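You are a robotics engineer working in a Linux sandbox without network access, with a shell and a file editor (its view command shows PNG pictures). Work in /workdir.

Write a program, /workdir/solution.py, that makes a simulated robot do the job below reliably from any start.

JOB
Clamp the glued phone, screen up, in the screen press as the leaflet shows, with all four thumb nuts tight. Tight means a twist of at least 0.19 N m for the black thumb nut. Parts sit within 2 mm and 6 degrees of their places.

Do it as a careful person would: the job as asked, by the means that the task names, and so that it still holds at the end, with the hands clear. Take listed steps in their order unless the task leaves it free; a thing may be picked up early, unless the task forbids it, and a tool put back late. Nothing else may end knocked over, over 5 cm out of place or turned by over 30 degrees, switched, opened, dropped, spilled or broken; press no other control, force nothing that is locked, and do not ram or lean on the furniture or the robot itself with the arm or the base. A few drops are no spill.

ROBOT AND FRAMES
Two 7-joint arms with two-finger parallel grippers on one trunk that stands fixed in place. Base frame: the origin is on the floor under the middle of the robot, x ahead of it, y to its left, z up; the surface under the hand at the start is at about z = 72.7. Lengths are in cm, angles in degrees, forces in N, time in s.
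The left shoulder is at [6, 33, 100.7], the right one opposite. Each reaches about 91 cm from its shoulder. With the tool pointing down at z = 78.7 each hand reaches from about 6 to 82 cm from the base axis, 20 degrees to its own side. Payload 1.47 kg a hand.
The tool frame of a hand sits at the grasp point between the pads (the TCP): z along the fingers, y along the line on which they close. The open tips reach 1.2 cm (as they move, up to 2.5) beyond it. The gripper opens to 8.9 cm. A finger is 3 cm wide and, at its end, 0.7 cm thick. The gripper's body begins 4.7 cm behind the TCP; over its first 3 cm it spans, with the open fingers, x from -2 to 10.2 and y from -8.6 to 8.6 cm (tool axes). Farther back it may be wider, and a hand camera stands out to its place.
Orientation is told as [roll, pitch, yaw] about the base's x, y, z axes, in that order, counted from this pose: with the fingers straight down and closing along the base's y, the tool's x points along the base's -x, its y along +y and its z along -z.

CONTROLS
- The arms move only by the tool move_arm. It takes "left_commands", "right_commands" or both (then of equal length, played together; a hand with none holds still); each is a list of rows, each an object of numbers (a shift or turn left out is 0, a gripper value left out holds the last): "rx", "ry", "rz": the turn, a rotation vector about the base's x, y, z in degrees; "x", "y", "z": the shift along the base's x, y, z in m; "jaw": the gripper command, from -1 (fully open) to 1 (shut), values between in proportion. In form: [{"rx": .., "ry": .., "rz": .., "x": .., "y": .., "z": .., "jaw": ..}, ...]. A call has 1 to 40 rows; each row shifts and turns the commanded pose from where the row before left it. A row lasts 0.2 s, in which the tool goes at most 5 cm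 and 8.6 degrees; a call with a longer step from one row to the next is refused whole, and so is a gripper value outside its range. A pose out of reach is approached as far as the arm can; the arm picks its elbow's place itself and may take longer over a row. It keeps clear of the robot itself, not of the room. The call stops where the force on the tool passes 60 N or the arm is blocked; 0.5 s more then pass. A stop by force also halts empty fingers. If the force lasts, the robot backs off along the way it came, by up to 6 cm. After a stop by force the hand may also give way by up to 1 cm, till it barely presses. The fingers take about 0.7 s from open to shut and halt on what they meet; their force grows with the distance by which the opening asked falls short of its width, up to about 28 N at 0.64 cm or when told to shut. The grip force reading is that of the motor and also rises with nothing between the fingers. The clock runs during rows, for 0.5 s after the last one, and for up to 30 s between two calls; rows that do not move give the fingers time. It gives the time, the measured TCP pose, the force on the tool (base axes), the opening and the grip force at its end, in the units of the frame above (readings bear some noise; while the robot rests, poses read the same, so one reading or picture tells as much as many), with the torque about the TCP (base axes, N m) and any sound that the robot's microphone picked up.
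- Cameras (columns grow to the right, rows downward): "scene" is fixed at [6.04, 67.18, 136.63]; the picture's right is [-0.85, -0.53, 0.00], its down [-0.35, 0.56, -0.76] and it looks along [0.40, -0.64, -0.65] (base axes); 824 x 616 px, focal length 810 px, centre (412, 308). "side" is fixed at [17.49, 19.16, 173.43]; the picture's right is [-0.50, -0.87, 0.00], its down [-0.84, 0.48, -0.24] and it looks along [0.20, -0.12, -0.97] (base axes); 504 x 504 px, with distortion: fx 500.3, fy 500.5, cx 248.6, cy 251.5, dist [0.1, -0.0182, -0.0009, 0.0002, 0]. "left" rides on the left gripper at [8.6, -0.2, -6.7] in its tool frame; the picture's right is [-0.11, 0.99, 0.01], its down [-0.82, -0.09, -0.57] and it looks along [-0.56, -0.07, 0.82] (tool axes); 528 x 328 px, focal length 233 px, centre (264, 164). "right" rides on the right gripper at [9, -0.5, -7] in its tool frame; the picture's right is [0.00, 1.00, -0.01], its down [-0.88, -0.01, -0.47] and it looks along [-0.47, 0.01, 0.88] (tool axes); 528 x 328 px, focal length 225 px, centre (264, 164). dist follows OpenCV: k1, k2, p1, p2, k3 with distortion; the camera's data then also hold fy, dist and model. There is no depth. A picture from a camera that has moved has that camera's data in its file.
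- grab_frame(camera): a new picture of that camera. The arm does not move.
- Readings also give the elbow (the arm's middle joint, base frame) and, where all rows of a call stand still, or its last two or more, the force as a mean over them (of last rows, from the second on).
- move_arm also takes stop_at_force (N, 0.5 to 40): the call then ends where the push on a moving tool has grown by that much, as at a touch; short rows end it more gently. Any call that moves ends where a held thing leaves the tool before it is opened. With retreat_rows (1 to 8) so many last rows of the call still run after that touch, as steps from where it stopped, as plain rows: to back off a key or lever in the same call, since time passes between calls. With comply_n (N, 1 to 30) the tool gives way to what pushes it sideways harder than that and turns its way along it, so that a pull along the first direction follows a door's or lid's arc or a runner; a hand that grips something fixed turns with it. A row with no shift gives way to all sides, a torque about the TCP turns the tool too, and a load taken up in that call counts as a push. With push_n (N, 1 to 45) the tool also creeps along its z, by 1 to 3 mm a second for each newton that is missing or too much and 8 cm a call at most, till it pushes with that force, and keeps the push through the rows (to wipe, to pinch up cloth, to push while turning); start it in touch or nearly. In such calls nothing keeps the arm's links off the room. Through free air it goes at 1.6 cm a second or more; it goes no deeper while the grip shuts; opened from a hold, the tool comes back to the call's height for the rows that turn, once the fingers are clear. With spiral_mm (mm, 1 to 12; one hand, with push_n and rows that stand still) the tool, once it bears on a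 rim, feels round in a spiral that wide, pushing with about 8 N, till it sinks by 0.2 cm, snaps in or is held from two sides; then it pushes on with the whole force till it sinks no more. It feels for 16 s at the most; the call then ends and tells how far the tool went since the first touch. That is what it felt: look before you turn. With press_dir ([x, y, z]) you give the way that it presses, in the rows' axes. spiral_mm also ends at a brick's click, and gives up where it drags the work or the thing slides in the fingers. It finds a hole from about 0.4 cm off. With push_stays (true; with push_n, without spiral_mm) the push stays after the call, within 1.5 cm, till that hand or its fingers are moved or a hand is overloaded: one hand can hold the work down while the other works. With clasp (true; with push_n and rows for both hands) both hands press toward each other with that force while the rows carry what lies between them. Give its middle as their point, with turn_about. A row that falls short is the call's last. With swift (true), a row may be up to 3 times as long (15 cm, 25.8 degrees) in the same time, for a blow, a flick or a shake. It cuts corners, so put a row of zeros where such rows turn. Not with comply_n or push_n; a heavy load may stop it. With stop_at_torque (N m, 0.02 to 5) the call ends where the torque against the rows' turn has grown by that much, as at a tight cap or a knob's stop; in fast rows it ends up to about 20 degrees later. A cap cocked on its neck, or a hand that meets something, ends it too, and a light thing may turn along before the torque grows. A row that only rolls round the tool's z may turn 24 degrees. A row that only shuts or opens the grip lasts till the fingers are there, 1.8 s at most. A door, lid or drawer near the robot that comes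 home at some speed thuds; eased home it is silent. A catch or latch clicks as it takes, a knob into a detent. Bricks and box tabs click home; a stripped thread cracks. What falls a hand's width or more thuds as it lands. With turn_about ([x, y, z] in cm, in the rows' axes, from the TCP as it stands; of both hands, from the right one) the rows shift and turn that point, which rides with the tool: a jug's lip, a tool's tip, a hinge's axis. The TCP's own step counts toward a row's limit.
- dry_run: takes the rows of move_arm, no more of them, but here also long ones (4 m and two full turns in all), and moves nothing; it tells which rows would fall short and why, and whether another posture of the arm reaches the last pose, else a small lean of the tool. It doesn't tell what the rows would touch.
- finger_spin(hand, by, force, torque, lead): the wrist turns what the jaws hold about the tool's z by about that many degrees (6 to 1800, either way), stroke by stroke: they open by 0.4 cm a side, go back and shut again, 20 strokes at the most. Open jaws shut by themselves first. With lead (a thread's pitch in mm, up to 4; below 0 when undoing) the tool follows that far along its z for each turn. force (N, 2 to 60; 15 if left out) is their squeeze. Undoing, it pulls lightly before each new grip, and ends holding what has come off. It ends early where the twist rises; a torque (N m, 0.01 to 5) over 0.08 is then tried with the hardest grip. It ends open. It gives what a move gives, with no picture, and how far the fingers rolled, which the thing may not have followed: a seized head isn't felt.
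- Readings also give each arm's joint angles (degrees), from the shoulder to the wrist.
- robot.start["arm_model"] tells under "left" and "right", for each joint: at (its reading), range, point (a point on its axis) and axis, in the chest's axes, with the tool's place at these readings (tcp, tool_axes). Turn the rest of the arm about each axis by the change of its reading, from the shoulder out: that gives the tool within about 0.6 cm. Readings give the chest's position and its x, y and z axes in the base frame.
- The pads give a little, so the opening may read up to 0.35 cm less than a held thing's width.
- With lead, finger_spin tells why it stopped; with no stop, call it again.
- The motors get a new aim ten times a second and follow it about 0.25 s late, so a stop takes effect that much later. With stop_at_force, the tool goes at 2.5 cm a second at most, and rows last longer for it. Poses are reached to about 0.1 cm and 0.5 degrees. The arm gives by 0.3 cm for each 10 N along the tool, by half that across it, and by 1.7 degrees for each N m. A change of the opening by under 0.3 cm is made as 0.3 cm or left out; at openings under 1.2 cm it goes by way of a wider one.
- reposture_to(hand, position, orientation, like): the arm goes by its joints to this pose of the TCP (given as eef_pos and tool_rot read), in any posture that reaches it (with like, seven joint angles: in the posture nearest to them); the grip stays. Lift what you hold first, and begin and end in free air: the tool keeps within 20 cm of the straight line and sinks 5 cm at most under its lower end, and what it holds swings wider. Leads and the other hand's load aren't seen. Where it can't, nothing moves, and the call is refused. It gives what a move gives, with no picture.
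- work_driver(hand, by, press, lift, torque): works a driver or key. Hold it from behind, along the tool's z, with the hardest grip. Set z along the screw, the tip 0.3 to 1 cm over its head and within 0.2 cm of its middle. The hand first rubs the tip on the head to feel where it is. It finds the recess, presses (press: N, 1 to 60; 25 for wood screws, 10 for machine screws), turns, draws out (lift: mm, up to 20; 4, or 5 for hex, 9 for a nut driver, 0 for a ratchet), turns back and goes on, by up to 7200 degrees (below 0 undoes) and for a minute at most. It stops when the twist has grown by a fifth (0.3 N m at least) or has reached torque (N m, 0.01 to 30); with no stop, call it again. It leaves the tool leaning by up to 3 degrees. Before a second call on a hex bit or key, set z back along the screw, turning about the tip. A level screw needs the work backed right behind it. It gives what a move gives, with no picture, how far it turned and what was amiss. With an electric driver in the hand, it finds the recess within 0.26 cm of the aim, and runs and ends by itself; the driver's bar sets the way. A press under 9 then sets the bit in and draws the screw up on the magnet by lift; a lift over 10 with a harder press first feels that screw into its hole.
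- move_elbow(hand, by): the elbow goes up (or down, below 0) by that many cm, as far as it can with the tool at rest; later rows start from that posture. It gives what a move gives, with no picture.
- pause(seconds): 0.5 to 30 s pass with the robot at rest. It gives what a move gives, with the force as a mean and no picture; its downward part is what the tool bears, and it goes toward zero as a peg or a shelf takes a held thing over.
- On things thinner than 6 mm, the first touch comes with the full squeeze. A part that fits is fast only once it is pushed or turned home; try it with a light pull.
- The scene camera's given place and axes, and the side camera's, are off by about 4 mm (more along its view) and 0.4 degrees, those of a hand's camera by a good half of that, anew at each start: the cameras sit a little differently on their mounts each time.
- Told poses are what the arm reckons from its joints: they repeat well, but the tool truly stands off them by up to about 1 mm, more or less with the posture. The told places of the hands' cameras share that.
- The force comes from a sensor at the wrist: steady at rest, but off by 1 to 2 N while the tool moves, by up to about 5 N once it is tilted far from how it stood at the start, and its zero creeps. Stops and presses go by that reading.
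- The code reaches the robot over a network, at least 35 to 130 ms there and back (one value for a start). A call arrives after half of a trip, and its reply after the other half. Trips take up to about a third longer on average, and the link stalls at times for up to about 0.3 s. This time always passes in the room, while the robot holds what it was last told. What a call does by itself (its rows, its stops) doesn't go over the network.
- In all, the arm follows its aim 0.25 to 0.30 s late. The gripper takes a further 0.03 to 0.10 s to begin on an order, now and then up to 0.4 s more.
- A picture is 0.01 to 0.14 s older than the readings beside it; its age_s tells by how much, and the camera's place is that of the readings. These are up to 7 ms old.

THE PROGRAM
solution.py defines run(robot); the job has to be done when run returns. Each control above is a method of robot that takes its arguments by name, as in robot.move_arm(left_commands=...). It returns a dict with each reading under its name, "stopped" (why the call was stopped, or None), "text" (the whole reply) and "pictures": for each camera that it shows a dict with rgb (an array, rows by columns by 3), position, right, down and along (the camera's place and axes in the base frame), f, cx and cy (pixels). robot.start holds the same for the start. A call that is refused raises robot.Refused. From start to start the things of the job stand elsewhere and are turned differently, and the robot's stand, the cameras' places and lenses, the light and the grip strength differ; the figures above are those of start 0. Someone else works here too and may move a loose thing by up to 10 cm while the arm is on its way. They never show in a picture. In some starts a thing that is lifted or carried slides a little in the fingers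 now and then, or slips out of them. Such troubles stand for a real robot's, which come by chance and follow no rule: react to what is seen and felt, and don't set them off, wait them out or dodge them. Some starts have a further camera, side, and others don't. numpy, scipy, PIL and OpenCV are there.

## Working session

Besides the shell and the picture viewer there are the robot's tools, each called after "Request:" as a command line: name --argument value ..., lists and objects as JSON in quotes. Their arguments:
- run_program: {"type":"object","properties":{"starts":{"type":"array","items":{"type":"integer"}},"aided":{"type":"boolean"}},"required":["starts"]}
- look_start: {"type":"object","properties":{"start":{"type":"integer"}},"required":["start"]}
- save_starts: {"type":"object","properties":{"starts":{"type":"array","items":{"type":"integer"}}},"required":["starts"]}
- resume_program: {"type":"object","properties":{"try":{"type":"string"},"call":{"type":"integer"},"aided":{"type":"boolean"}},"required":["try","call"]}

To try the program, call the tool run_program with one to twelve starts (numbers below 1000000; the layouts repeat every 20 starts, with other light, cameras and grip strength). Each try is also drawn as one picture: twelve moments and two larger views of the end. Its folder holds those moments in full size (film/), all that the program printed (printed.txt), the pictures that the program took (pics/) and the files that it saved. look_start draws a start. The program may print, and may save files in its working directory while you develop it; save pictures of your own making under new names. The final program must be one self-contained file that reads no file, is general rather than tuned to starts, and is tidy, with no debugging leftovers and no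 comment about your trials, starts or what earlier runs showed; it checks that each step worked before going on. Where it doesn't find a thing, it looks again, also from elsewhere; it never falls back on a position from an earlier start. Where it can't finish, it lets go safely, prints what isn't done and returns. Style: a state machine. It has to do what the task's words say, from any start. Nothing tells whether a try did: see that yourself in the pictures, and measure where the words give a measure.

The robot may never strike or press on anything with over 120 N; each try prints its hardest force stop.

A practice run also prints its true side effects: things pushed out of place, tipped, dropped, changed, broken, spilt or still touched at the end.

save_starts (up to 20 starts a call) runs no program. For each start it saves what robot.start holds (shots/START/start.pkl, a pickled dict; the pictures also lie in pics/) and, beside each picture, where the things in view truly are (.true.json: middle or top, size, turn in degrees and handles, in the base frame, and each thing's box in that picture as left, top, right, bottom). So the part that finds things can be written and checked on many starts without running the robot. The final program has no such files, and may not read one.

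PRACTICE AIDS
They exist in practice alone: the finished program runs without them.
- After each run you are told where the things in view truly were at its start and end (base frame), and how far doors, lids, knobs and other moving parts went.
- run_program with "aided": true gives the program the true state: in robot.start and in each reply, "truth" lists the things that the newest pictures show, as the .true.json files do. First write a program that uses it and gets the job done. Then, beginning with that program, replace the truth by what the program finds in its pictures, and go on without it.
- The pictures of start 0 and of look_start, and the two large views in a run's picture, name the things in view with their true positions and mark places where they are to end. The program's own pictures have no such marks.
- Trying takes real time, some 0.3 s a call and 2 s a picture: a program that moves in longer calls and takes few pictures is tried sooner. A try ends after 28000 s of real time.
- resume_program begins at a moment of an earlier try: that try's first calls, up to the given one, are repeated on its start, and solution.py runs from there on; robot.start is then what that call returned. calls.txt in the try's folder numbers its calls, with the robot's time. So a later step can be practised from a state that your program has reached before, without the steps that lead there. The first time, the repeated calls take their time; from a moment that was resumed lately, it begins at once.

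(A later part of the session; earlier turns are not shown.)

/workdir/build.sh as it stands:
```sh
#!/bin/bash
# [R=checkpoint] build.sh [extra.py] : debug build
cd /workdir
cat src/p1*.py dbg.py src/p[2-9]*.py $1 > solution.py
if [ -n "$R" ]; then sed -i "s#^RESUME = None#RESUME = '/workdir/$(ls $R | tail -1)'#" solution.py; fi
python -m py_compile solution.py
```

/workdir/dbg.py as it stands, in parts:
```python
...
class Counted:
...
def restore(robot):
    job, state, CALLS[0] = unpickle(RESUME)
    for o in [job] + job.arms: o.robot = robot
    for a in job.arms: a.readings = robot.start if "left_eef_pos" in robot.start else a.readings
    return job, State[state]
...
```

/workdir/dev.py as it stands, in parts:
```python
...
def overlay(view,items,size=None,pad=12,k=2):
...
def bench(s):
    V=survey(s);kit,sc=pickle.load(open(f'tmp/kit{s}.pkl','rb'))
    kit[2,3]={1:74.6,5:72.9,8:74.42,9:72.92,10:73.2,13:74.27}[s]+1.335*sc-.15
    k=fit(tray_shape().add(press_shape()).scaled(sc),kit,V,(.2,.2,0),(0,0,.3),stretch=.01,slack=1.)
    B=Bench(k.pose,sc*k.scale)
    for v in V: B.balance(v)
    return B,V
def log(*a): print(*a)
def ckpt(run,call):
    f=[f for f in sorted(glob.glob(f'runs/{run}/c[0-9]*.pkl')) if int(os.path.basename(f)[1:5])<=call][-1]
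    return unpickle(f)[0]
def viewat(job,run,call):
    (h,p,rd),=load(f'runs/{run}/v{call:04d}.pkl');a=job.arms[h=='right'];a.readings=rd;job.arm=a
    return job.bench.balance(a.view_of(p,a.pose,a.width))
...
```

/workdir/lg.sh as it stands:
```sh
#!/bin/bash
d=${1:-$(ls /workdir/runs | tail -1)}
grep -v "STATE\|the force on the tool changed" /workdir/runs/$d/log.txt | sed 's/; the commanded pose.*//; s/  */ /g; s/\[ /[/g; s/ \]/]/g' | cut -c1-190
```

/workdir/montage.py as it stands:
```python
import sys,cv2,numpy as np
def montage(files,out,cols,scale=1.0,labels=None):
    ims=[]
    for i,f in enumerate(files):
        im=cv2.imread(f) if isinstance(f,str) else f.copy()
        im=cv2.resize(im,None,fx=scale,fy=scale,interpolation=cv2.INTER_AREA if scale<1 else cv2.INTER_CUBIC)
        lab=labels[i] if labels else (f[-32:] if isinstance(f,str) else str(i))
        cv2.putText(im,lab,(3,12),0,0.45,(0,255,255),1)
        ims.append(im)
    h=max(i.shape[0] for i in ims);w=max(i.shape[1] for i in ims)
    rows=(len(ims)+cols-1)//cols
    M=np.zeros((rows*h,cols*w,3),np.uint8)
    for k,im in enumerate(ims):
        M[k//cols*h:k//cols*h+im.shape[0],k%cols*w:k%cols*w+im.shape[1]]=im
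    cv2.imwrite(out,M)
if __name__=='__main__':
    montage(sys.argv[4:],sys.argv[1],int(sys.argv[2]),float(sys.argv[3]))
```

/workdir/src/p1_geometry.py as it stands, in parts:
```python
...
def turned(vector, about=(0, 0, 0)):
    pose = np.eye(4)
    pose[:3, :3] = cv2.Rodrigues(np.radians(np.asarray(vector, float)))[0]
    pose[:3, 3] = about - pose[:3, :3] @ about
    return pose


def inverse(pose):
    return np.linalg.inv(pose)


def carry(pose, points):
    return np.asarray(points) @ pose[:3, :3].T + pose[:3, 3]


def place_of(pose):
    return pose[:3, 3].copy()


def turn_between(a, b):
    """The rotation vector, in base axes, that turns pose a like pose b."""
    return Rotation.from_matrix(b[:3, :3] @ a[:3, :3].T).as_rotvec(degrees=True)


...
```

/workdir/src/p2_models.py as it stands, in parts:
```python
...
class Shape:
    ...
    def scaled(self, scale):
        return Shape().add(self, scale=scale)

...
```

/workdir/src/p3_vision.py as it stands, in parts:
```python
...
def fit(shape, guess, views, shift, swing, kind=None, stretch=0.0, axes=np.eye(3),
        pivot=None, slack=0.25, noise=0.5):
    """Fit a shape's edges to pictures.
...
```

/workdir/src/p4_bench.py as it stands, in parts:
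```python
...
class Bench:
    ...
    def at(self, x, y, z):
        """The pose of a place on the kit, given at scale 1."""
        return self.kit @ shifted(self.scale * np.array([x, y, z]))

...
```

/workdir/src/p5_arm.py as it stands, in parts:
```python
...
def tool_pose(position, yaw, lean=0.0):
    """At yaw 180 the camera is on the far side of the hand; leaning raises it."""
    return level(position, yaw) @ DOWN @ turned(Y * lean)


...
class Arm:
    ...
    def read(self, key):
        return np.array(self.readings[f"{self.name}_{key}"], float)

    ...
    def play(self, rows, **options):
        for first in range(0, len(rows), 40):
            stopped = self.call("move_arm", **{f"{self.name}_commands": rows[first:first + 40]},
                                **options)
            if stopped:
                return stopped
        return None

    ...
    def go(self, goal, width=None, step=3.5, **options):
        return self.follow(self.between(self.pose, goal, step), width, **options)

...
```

Request:
resume_program --try "016_start0" --call 67

```text
start 0: the program ran to its end; ended at 364 s after 112 calls; force stops 0; side effects: sp phone is still touched; sp foam is still touched; picture: runs/018_start0/film.png
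truly, at the start (base frame, cm): brass dowel middle [40.8, 18.8, 74.8], turned 30.0 degrees; brass dowel middle [33.8, -16.8, 74.8], turned -158.0 degrees; blue mould middle [52.1, 14.2, 74.7], turned -86.0 degrees; glued phone middle [51.9, 22.0, 74.7], turned 90.0 degrees; foam pad middle [51.0, 30.6, 74.6], turned -90.0 degrees; clear pressure plate middle [54.8, -14.7, 75.7], turned 90.0 degrees; red stop sleeve middle [31.2, 4.5, 73.7], turned 5.0 degrees; white washer middle [42.0, -9.9, 74.5], turned 89.0 degrees; red stop sleeve middle [35.5, 20.7, 74.4], turned -158.0 degrees; white washer middle [41.9, -15.8, 74.5], turned 88.0 degrees; red stop sleeve middle [34.5, 37.0, 73.7], turned -9.0 degrees; white washer middle [41.8, -21.8, 74.5], turned -89.0 degrees; red stop sleeve middle [33.8, 28.3, 74.4], turned -11.0 degrees; white washer middle [41.8, -27.9, 74.5], turned -99.0 degrees; black thumb nut middle [33.8, -11.4, 74.2], turned -125.0 degrees; black thumb nut middle [46.8, -27.5, 74.2], turned 166.0 degrees
truly, at the end (base frame, cm): brass dowel middle [42.9, 0.6, 75.3], turned -14.0 degrees; brass dowel middle [56.8, 0.7, 75.3], turned -114.0 degrees; blue mould middle [49.9, 0.7, 75.2], turned -90.0 degrees; glued phone middle [49.8, 0.7, 75.7], turned -90.0 degrees; foam pad middle [49.9, 0.5, 76.6], turned -89.0 degrees; clear pressure plate middle [54.8, -14.7, 75.7], turned 90.0 degrees; red stop sleeve middle [31.2, 4.5, 73.7], turned 5.0 degrees; white washer middle [42.0, -9.9, 74.5], turned 89.0 degrees; red stop sleeve middle [35.5, 20.7, 74.4], turned -158.0 degrees; white washer middle [41.9, -15.8, 74.5], turned 88.0 degrees; red stop sleeve middle [34.5, 37.0, 73.7], turned -9.0 degrees; white washer middle [41.8, -21.8, 74.5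], turned -89.0 degrees; red stop sleeve middle [33.8, 28.3, 74.4], turned -11.0 degrees; white washer middle [41.8, -27.9, 74.5], turned -99.0 degrees; black thumb nut middle [33.8, -11.4, 74.2], turned -125.0 degrees; black thumb nut middle [46.8, -27.5, 74.2], turned 166.0 degrees
insert: the pad did not go down
```

```bash
cd /workdir && ./lg.sh | grep -v "held\|down"
```

```text
[70] top [0.06 -0.04 0.43]
[71] pressed 45 [0.48 -0.44 0.23] [0.47 0.38 -0.5] [-0.6 0.9 44.9] [-2.36 1.99 35.38]
[72] pressed 45 [0.44 -0.36 -0.07] [1.86 3.01 -0.15] [-0.2 -0.1 44.5] [-0.56 0.72 44.23]
[73] pressed 1 [-0.24 0.26 0.04] [3.34 4.65 -0.19] [0.4 0.3 0.8] [1.58 -1.39 7.31]
[74] up [-0.28 0.3 1.13]
[76] top [0.08 -0.05 -0.]
[79] kit [-0.05 -0.04 0.] [0.07 0.18 -0.05] 0.889 910
[79] check dowel [-0.07 0.05 -0.] [0.29 -0.19 -0.] 0.761 0.677
[81] MOVE dowel right 0.241 relays 0 [33.84 -16.92 74.67] yaw/lean [209.7 0. 239.7 0.] seat 0 [56.86 0.47 77.5]
[83] seen [-0.08 0.06 -0.02] 0.0 [0.99 0.82] [0. -0. 0.] 0.973
[85] seen [-0. 0.01 0.] 0.0 [0.99 0.83] [0.01 0.01 0.] 0.961
[88] grip 0.003 28.1 [-0.3 0.1 0.]
[91] kit [-0.17 -0.21 0.] [-0.12 -0.48 0.3] 0.796 874
[91] line [-0.06 -0.12 -6.01] [-0.2 0.23 -0.]
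[94] kit [-0.02 -0.08 0.] [-0.32 0.02 0.29] 0.917 1095
[94] line [0.1 0.11 0.02] [-0.39 0.19 0.]
[97] entry [-0.05 -0.01 0.8] [0.19 0.27 -0.] depth 0.886 [-0.2 -0.2 0.3] 189.5
[99] spiral [-0.06 -0.06 -0.01] [0.09 0.1 -0.1] depth 0.886 [-0.7 0.2 1.1] 193.3
[104] top [0.07 0.05 0.02]
[107] kit [-0.17 -0.21 0.] [-0.24 -0.54 0.02] 0.801 862
[107] check dowel [0.18 0.08 0.] [-0.05 -0. -0.] 0.738 0.668
[109] MOVE mould left 0.384 relays 0 [52.21 14.27 74.51] yaw/lean [184.32 -0.01 179.7 0.] seat 0 [49.9 0.51 76.98]
[111] seen [-0.03 -0.03 -0.16] 0.0 [0.97 0.89] [0. 0. 0.] 0.936
[113] seen [0.05 0.01 0.] 0.0 [0.92 0.89] [-0.03 -0. 0.] 0.822
[116] grip -0.376 16.0 [-3.6 0.9 4.6]
[119] kit [0.02 0.02 0.] [-0.02 0.11 -0.03] 0.94 359
[119] line [0.13 0.09 -5.54] [0.44 -0.6 -1.35]
[122] kit [0.02 0.04 0.] [-0.03 0.1 -0.02] 0.931 708
[122] line [-0.02 0.06 -0.06] [-0.15 0.03 0.55]
[125] entry [-0.03 -0.05 1.69] [0.06 0.47 -0.25] depth 1.683 [-0.1 0.1 0.2] 240.4
[127] spiral [0.01 -0.2 -0.09] [-0.45 -0.62 -0.16] depth 1.683 [-0.3 0.1 1.] 246.9
[128] sunk [0.02 -0.2 -0.1] [-0.45 -0.62 -0.16] depth 1.683 [-1.5 1.5 4.4] 248.2
[133] kit [0.02 0.01 0.] [-0.06 0.04 0.02] 0.951 936
[133] check mould [-0.01 0.01 0.] [-0.22 0.44 -0.43] 0.94 0.857
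[134] MOVE phone left 1.233 relays 0 [51.95 22. 74.63] yaw/lean [179.67 0.12 359.7 0.] seat 0 [49.9 0.51 77.5]
[136] seen [0.02 0.07 -0.13] 0.0 [0.96 0.72] [-0. 0. 0.] 0.93
[138] seen [0.04 0.01 0.] 0.0 [0.98 0.83] [-0.01 0. 0.] 0.989
[141] grip 0.064 26.6 [-0.3 0.1 0.1]
[144] kit [-0.2 0.01 0.] [0.07 -0.09 0.11] 0.946 425
[144] line [-0.32 -0.02 -6.61] [0.05 0.35 -0.03]
[147] kit [-0.2 0.01 0.] [0.11 0.02 0.08] 0.892 760
[147] line [0.08 -0. 0.03] [-0.01 0.28 0.45]
[150] entry [-0.02 -0.01 0.35] [-0.29 0.12 0.06] depth 0.289 [-0.7 0.3 -0.1] 287.6
[152] spiral [0.05 0.16 0.02] [-0.19 0.22 -0.94] depth 0.289 [6.7 9. 5.1] 304.9
[153] sunk [0. 0.16 0.01] [-0.29 0.22 -0.94] depth 0.289 [-0.2 0.7 1.4] 306.2
[158] kit [-0.16 0.17 0.] [0.05 -0.07 1.44] 0.945 927
[158] check phone [0.03 0.01 0.] [0.24 -0.54 -1.41] 0.952 0.927
[159] MOVE pad left 0.078 relays 0 [51.09 30.48 74.51] yaw/lean [179.74 -0.15 179.7 0.] seat 0 [49.9 0.51 78.24]
[161] seen [-0.01 0.09 -0.1] 0.0 [0.97 0.96] [-0. -0. 0.] 0.935
[163] seen [-0.02 0. 0.] 0.0 [0.95 0.96] [0.01 0.01 0.] 0.889
[166] grip -0.427 0.1 [-0.1 0.2 0.2]
[169] kit [0.06 0.21 0.] [-0.09 0.06 1.36] 0.925 303
[169] line [0.07 0.23 -6.14] [0.31 -1.58 1.45]
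[172] kit [0.05 0.2 0.] [-0.02 -0. 1.45] 0.917 763
[172] line [-0.16 0.05 0.03] [0.45 -0.93 0.25]
[175] entry [0.05 -0.05 0.64] [-0.44 0.03 -0.15] depth 0.478 [-0.3 1.3 1.7] 345.5
[177] spiral [-0.01 -0.27 0.58] [-0.23 -0.37 -0.14] depth 0.478 [1.3 1.9 8.9] 362.8
[178] sunk [-0.04 -0.26 0.6] [-0.14 -0.37 -0.13] depth 0.478 [0.2 0.4 0.5] 364.2
```

```bash
cd /workdir && cat > t15.py <<'EOF'
from dev import *
run='018_start0';ims=[]
for c in (122,126,147,151,172,176):
    job=ckpt(run,c);v=viewat(job,run,c)
    ims.append(np.clip(v.image[:300,130:430,::-1]*1.3,0,255).astype(np.uint8))
montage(ims[::2]+ims[1::2],'tmp/m.png',3,1.7)
EOF
python t15.py
cat > x6.py <<'EOF'
def run(robot):
    robot=Counted(robot);job,_=restore(robot);arm=job.arm;bench=job.bench
    tool=tool_pose(place_of(bench.at(-2,0,14)),180)
    arm.go(tool)
    def trial(n,rows,**k):
        E=[]
        for i in range(8):
            sg=(-1)**i;p=arm.pose;R=[{a:b*sg for a,b in r.items()} for r in rows]
            arm.play(R,**(dict(k,press_dir=[0,0,sg]) if 'push_n' in k else k))
            want=np.array([sum(r.get(a,0) for r in R) for a in ('x','y','z','rx','ry','rz')])*[100,100,100,1,1,1]
            E.append(np.r_[place_of(arm.pose)-place_of(p),turn_between(p,arm.pose)]-want)
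        E=np.array(E);log(n,np.sqrt((E**2).mean(0))*10,'sum',np.sqrt((E.cumsum(0)**2).mean(0))*10)
    trial('zero',[{}]*2)
    trial('zeros',[dict(x=0.,y=0.,z=0.)]*2)
    for d in (.01,.05,.3,2): trial(f'x{d}',[dict(x=d/100),{},{}])
    trial('z.5 in 5',[dict(z=.001)]*5+[{},{}])
    trial('z.5 in 5 stop',[dict(z=.001)]*5+[{},{}],stop_at_force=4)
    trial('rz.2',[dict(rz=.2),{},{}])
    trial('x.05 comply',[dict(x=.0005),{},{}],comply_n=20)
    trial('push',[{}],push_n=2)
    trial('push x',[dict(x=.0005)],push_n=2)
EOF
R='runs/009_start0/c0028*' ./build.sh x6.py
```

```text
(no output)
```

View /workdir/tmp/m.png

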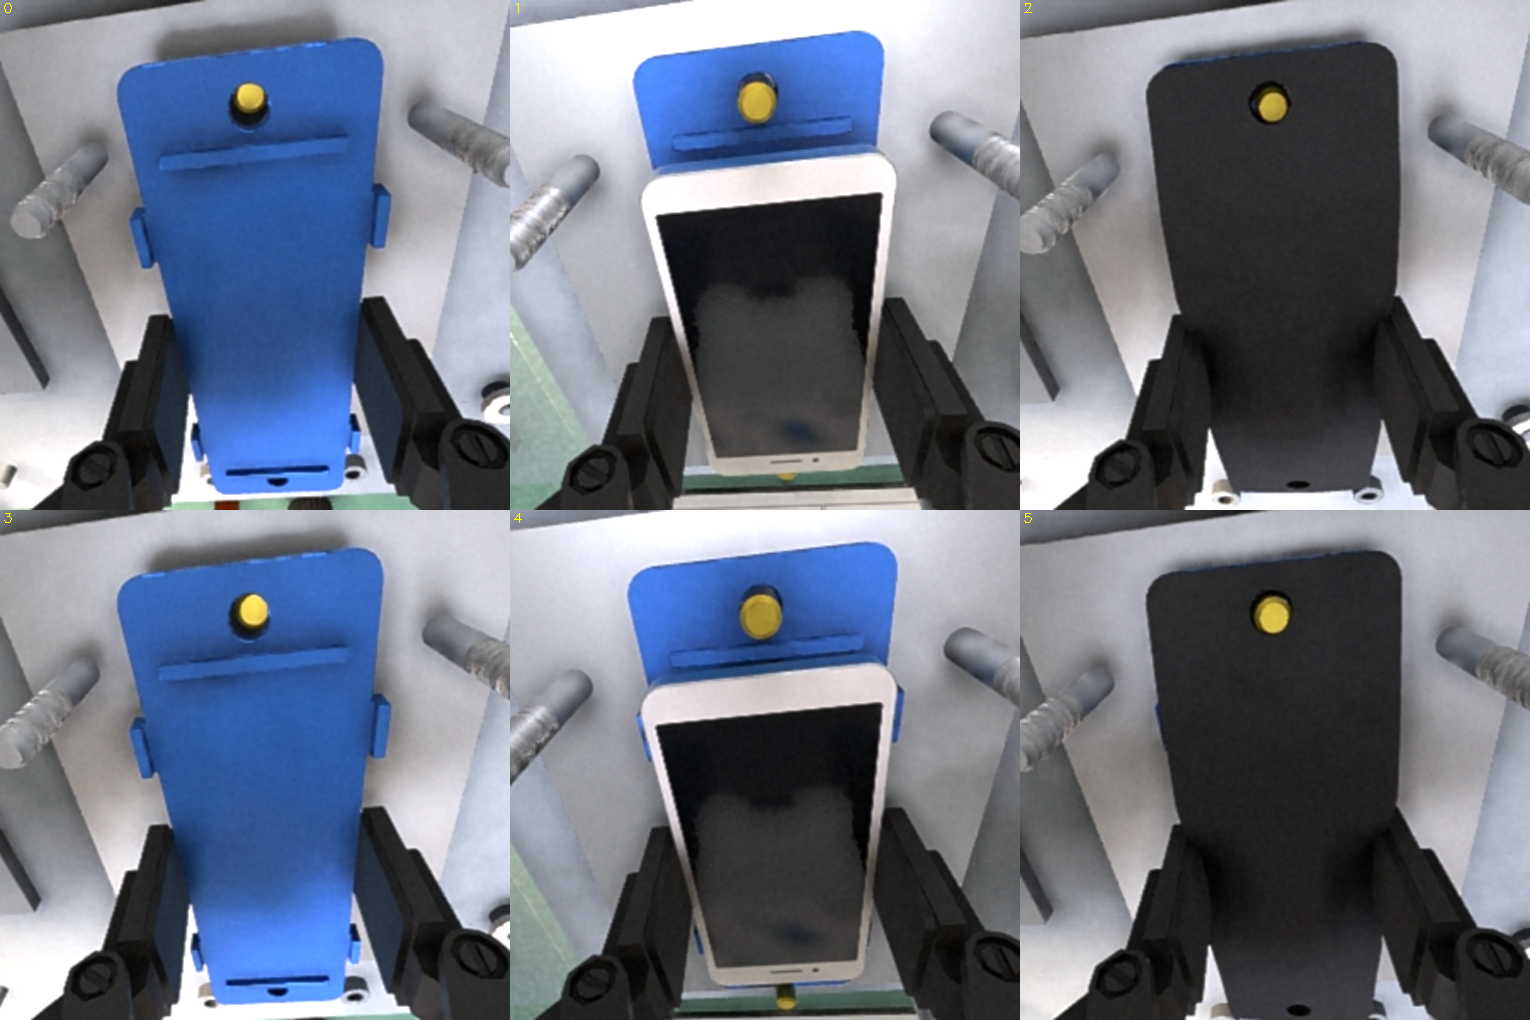

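Request:
resume_program --try "009_start0" --call 28

```text
start 0: the program ran to its end; ended at 181 s after 97 calls; force stops 0; side effects: none; picture: runs/019_start0/film.png
truly, at the start (base frame, cm): brass dowel middle [40.8, 18.8, 74.8], turned 30.0 degrees; brass dowel middle [33.8, -16.8, 74.8], turned -158.0 degrees; blue mould middle [52.1, 14.2, 74.7], turned -86.0 degrees; glued phone middle [51.9, 22.0, 74.7], turned 90.0 degrees; foam pad middle [51.0, 30.6, 74.6], turned -90.0 degrees; clear pressure plate middle [54.8, -14.7, 75.7], turned 90.0 degrees; red stop sleeve middle [31.2, 4.5, 73.7], turned 5.0 degrees; white washer middle [42.0, -9.9, 74.5], turned 89.0 degrees; red stop sleeve middle [35.5, 20.7, 74.4], turned -158.0 degrees; white washer middle [41.9, -15.8, 74.5], turned 88.0 degrees; red stop sleeve middle [34.5, 37.0, 73.7], turned -9.0 degrees; white washer middle [41.8, -21.8, 74.5], turned -89.0 degrees; red stop sleeve middle [33.8, 28.3, 74.4], turned -11.0 degrees; white washer middle [41.8, -27.9, 74.5], turned -99.0 degrees; black thumb nut middle [33.8, -11.4, 74.2], turned -125.0 degrees; black thumb nut middle [46.8, -27.5, 74.2], turned 166.0 degrees
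truly, at the end (base frame, cm): brass dowel middle [40.8, 18.8, 74.8], turned 30.0 degrees; brass dowel middle [33.8, -16.8, 74.8], turned -158.0 degrees; blue mould middle [52.1, 14.2, 74.7], turned -86.0 degrees; glued phone middle [51.9, 22.0, 74.7], turned 90.0 degrees; foam pad middle [51.0, 30.6, 74.6], turned -90.0 degrees; clear pressure plate middle [54.8, -14.7, 75.7], turned 90.0 degrees; red stop sleeve middle [31.2, 4.5, 73.7], turned 5.0 degrees; white washer middle [42.0, -9.9, 74.5], turned 89.0 degrees; red stop sleeve middle [35.5, 20.7, 74.4], turned -158.0 degrees; white washer middle [41.9, -15.8, 74.5], turned 88.0 degrees; red stop sleeve middle [34.5, 37.0, 73.7], turned -9.0 degrees; white washer middle [41.8, -21.8, 74.5], turned -89.0 degrees; red stop sleeve middle [33.8, 28.3, 74.4], turned -11.0 degrees; white washer middle [41.8, -27.9, 74.5], turned -99.0 degrees; black thumb nut middle [33.8, -11.4, 74.2], turned -125.0 degrees; black thumb nut middle [46.8, -27.5, 74.2], turned 166.0 degrees
```

```bash
cd /workdir && ./lg.sh | uniq -f2 | head -30
```

```text
[37] zero [0.04 0. 0.04 0.71 0. 0.] sum [0.1 0. 0.1 0.79 0. 0.]
[45] zeros [0. 0. 0. 0.35 0. 0.] sum [0. 0. 0. 1. 0. 0.01]
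[53] x0.01 [0.1 0. 0. 0.71 0. 0.] sum [0.07 0. 0. 0.5 0. 0.]
[61] x0.05 [0.85 0.41 0.25 0.5 0. 0.] sum [0.64 0.34 0.81 0.35 0. 0.]
[69] x0.3 [0.48 0.25 0.19 0. 0. 0.] sum [0.63 0.36 0.17 0. 0. 0.]
[77] x2 [0.47 0.35 0.37 0.71 0. 0.] sum [0.32 0.34 0.46 0.5 0. 0.]
[85] z.5 in 5 [0.19 0.17 0.59 1. 0. 0.01] sum [0.2 0.19 0.35 0.71 0. 0.]
[93] z.5 in 5 stop [0.3 0.16 0.33 0.71 0. 0.] sum [0.34 0.23 0.38 0.5 0. 0.]
[101] rz.2 [0. 0. 0.04 0. 0. 2.] sum [0. 0. 0.1 0. 0. 1.41]
[109] x.05 comply [0.5 0. 0. 0. 0. 0.] sum [0.35 0. 0. 0. 0. 0.]
[117] push [0.12 0.09 0.78 0.87 0. 0.] sum [0.21 0.18 0.7 0.61 0. 0.]
[125] push x [0.58 0.11 0.68 0.5 0. 0.] sum [0.46 0.16 0.45 0.35 0. 0.]
```

```bash
cd /workdir && cat > t15.py <<'EOF'
from dev import *
run='018_start0';ims=[]
for c in (91,94,98,119,122,126,144,147,151,169,172,176):
    job=ckpt(run,c);v=viewat(job,run,c);B=job.bench;kind=job.move.part.kind;tool=job.arm.pose
    S=copy.copy(B.shapes[kind])
    if kind in('pad','mould'): S.edges=S.edges[np.abs(S.edges[:,0])>4.5]
    out=[]
    for sh,sw,st in (((.01,.01,.01),(.1,.1,.1),0),((.08,.05,.02),(.3,.7,.5),.005),((.4,.05,.3),(.5,5,.7),.005)):
        f=fit(S,tool@job.held,[v],sh,sw,kind,stretch=st,axes=tool[:3,:3])
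        h=inverse(tool)@f.pose;out+=[place_of(h)-place_of(job.held),turn_between(job.held,h).round(1),round(f.score,2),'|']
    print(c,kind,*out[2:])
    if c in(122,147,172): ims.append(overlay(v,[(S.scaled(f.scale),f.pose)],size=700))
montage(ims,'tmp/m.png',3,1)
EOF
python t15.py | sed 's/  */ /g'
```

```text
91 dowel 0.83 | [ 0.01 -0.05 0. ] [-0. -0. 0.] 0.96 | [-0.06 -0.04 0.09] [-0.1 0.9 0. ] 0.96 |
94 dowel 0.86 | [-0.03 0.01 -0. ] [ 0. 0.1 -0. ] 0.87 | [ 0.03 0.02 -0.07] [0. 0. 0.] 0.91 |
98 dowel 0.76 | [0.06 0.02 0.01] [-0. -0.1 0. ] 0.98 | [0.06 0.03 0. ] [-0.1 -0.4 0. ] 0.99 |
119 mould 0.75 | [-0. -0.02 0.01] [ 0. -0.4 0.1] 0.75 | [-0.15 -0. 0.39] [-0.1 -2.6 -0.1] 0.54 |
122 mould 0.71 | [-0.02 -0. -0. ] [-0.2 -0.3 0.2] 0.71 | [-0.07 -0.01 0.37] [-0.1 -2.8 0.2] 0.55 |
126 mould 0.7 | [-0.05 -0.09 -0. ] [ 0.2 -0.3 0.6] 0.68 | [-0.16 0.01 0.36] [-0.3 -2.7 -0.2] 0.49 |
144 phone 0.96 | [-0.04 -0.02 -0.01] [-0. -0.1 -0. ] 0.96 | [ 0.01 -0.02 -0.06] [-0. -0.1 -0. ] 0.96 |
147 phone 0.94 | [-0.02 -0.01 -0.01] [ 0. -0.1 0.1] 0.94 | [ 0.02 -0.01 -0.05] [ 0. -0.2 0.1] 0.94 |
151 phone 0.96 | [ 0.02 0.01 -0. ] [-0.1 -0.2 0. ] 0.96 | [ 0.03 0.01 -0.01] [-0.1 -0.2 0. ] 0.96 |
169 pad 0.29 | [-0.13 -0.01 0.01] [-0. 1. 0.] 0.42 | [-0.28 -0. 0.19] [-0. -6.7 -0. ] 0.35 |
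172 pad 0.53 | [0.09 0.02 0.02] [ 0. 0. -0.3] 0.56 | [-0.18 -0.06 0.51] [-0.4 -2.3 0.6] 0.59 |
176 pad 0.36 | [-0.05 -0.02 0.01] [ 0. -2.5 0.5] 0.57 | [-0.11 0.04 -0.08] [-0.3 -4.3 0. ] 0.69 |
```

```bash
cd /workdir && cat > t15.py <<'EOF'
from dev import *
run='018_start0';ims=[]
for c in (119,163,169,172):
    job=ckpt(run,c+3 if c==163 else c);v=viewat(job,run,c);B=job.bench;kind=job.move.part.kind;tool=job.arm.pose
    v.image=255*(v.image/255)**.6
    ims.append(overlay(v,[(B.shapes[kind],tool@job.held if c!=163 else job.move.part.pose)],size=860))
W=max(i.shape[1] for i in ims)
cv2.imwrite('tmp/m.png',np.hstack([cv2.copyMakeBorder(i,0,862-i.shape[0],0,0,0) for i in ims]))
EOF
python t15.py
```

```text
(no output)
```

View /workdir/tmp/m.png

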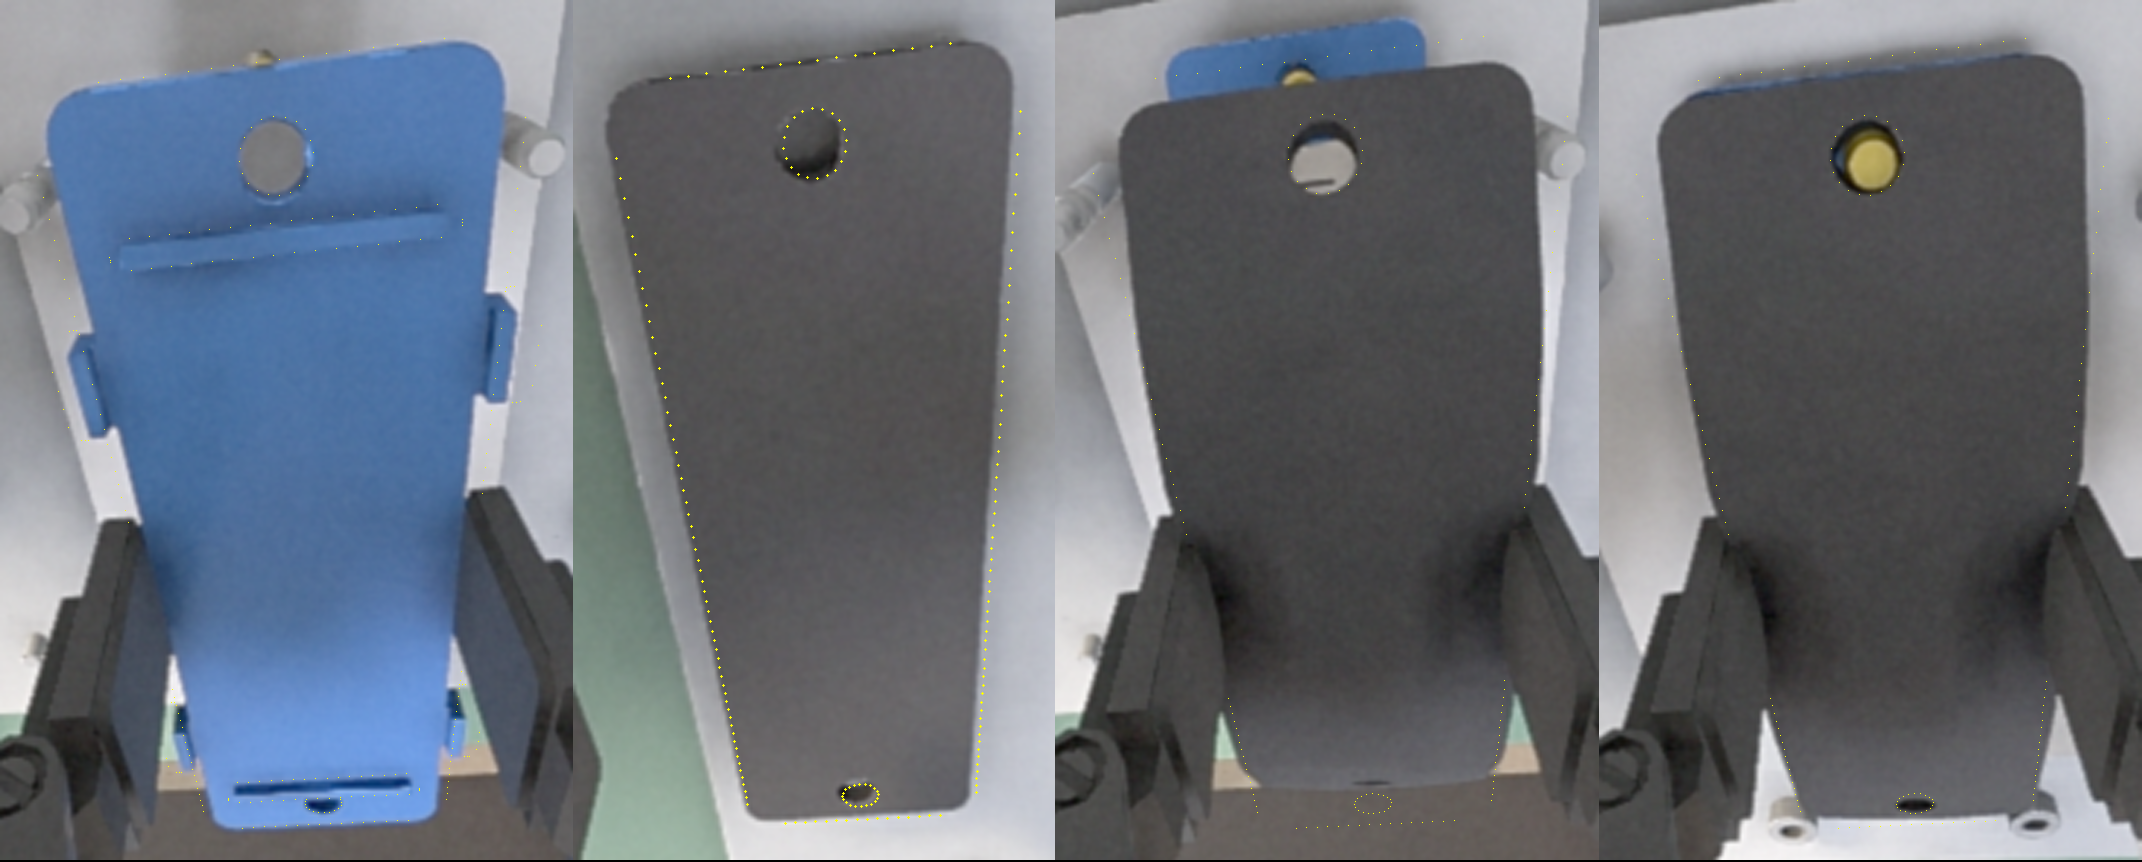

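```bash
cd /workdir && grep held runs/018_start0/log.txt | tail -4; cat > t15.py <<'EOF'
from dev import *
run='018_start0';ims=[]
for c in (169,172,176,179):
    job=ckpt(run,170);v=viewat(job,run,c);B=job.bench;kind=job.move.part.kind;tool=job.arm.pose
    P=tool@job.held
    print(c,place_of(P)-place_of(B.kit),turn_between(B.kit,P),job.arm.read('force'),job.arm.read('ft_torque'))
    for sg in (1,-1):
        S=copy.copy(B.shapes[kind]);x=carry(job.held,S.edges[:,:3])[:,0];S.edges=S.edges[sg*x>5.5]
        piv=carry(tool,[sg*2.5,0,2.3])
        f=max((fit(S,tool@turned(Y*-sg*a,[sg*2.5,0,2.3])@job.held,[v],(.05,.05,.05),(.3,3,.3),kind,axes=tool[:3,:3],pivot=piv) for a in (0,5,10)),key=lambda f:f.score)
        print('   ',sg,turn_between(job.held,inverse(tool)@f.pose),round(f.score,2))
    v.image=255*(v.image/255)**.6
    ims.append(overlay(v,[(B.shapes[kind],P)],size=760))
cv2.imwrite('tmp/m.png',np.hstack([cv2.copyMakeBorder(i,0,762-i.shape[0],0,0,0) for i in ims[2:]]+[cv2.resize(cv2.imread(sorted(glob.glob(f'runs/{run}/film/*'))[-1])[110:237,230:380],(900,762),interpolation=cv2.INTER_CUBIC)]))
EOF
python t15.py
```

```text
[169] held [-0.22 -0.1  -0.02] [0.12 0.75 0.47] 0.356 406
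[169] held [-0.21 -0.02 -0.43] [-0.5  -1.58 -0.11] 0.471 413
[172] held [0.1  0.03 0.  ] [-0.63 -1.16 -0.09] 0.594 414
[172] held [1.46 0.03 0.13] [-1.01  0.01 -0.07] 0.499 361
169 [ 0.15 -0.05  8.23] [ 0.2 -0.  -0.2] [-0.1 -0.3 -0.2] [ 0.04 -0.01 -0.01]
    1 [ -0.   -13.4   -0.06] 0.7
    -1 [-0.04  9.76  0.09] 0.67
172 [0.31 0.15 2.07] [ 0.71 -1.8   1.01] [-0.1 -0.1  0.2] [ 0.02 -0.01  0.  ]
    1 [ 0.01 -9.4  -0.12] 0.64
    -1 [-0.13  1.96  0.05] 0.66
176 [0.24 0.16 1.47] [ 0.71 -2.7   1.12] [-0.3  1.3  1.7] [-0.04  0.04 -0.03]
    1 [-0.02 -8.59  0.4 ] 0.82
    -1 [-0.04 -6.97 -0.13] 0.7
179 [ 0.15 -0.04  1.43] [ 1.01 -3.1   1.13] [0.2 0.4 0.5] [-0.06  0.01  0.  ]
    1 [ 0.03 -7.64  0.07] 0.87
    -1 [-0.03 -9.01  0.03] 0.97
```

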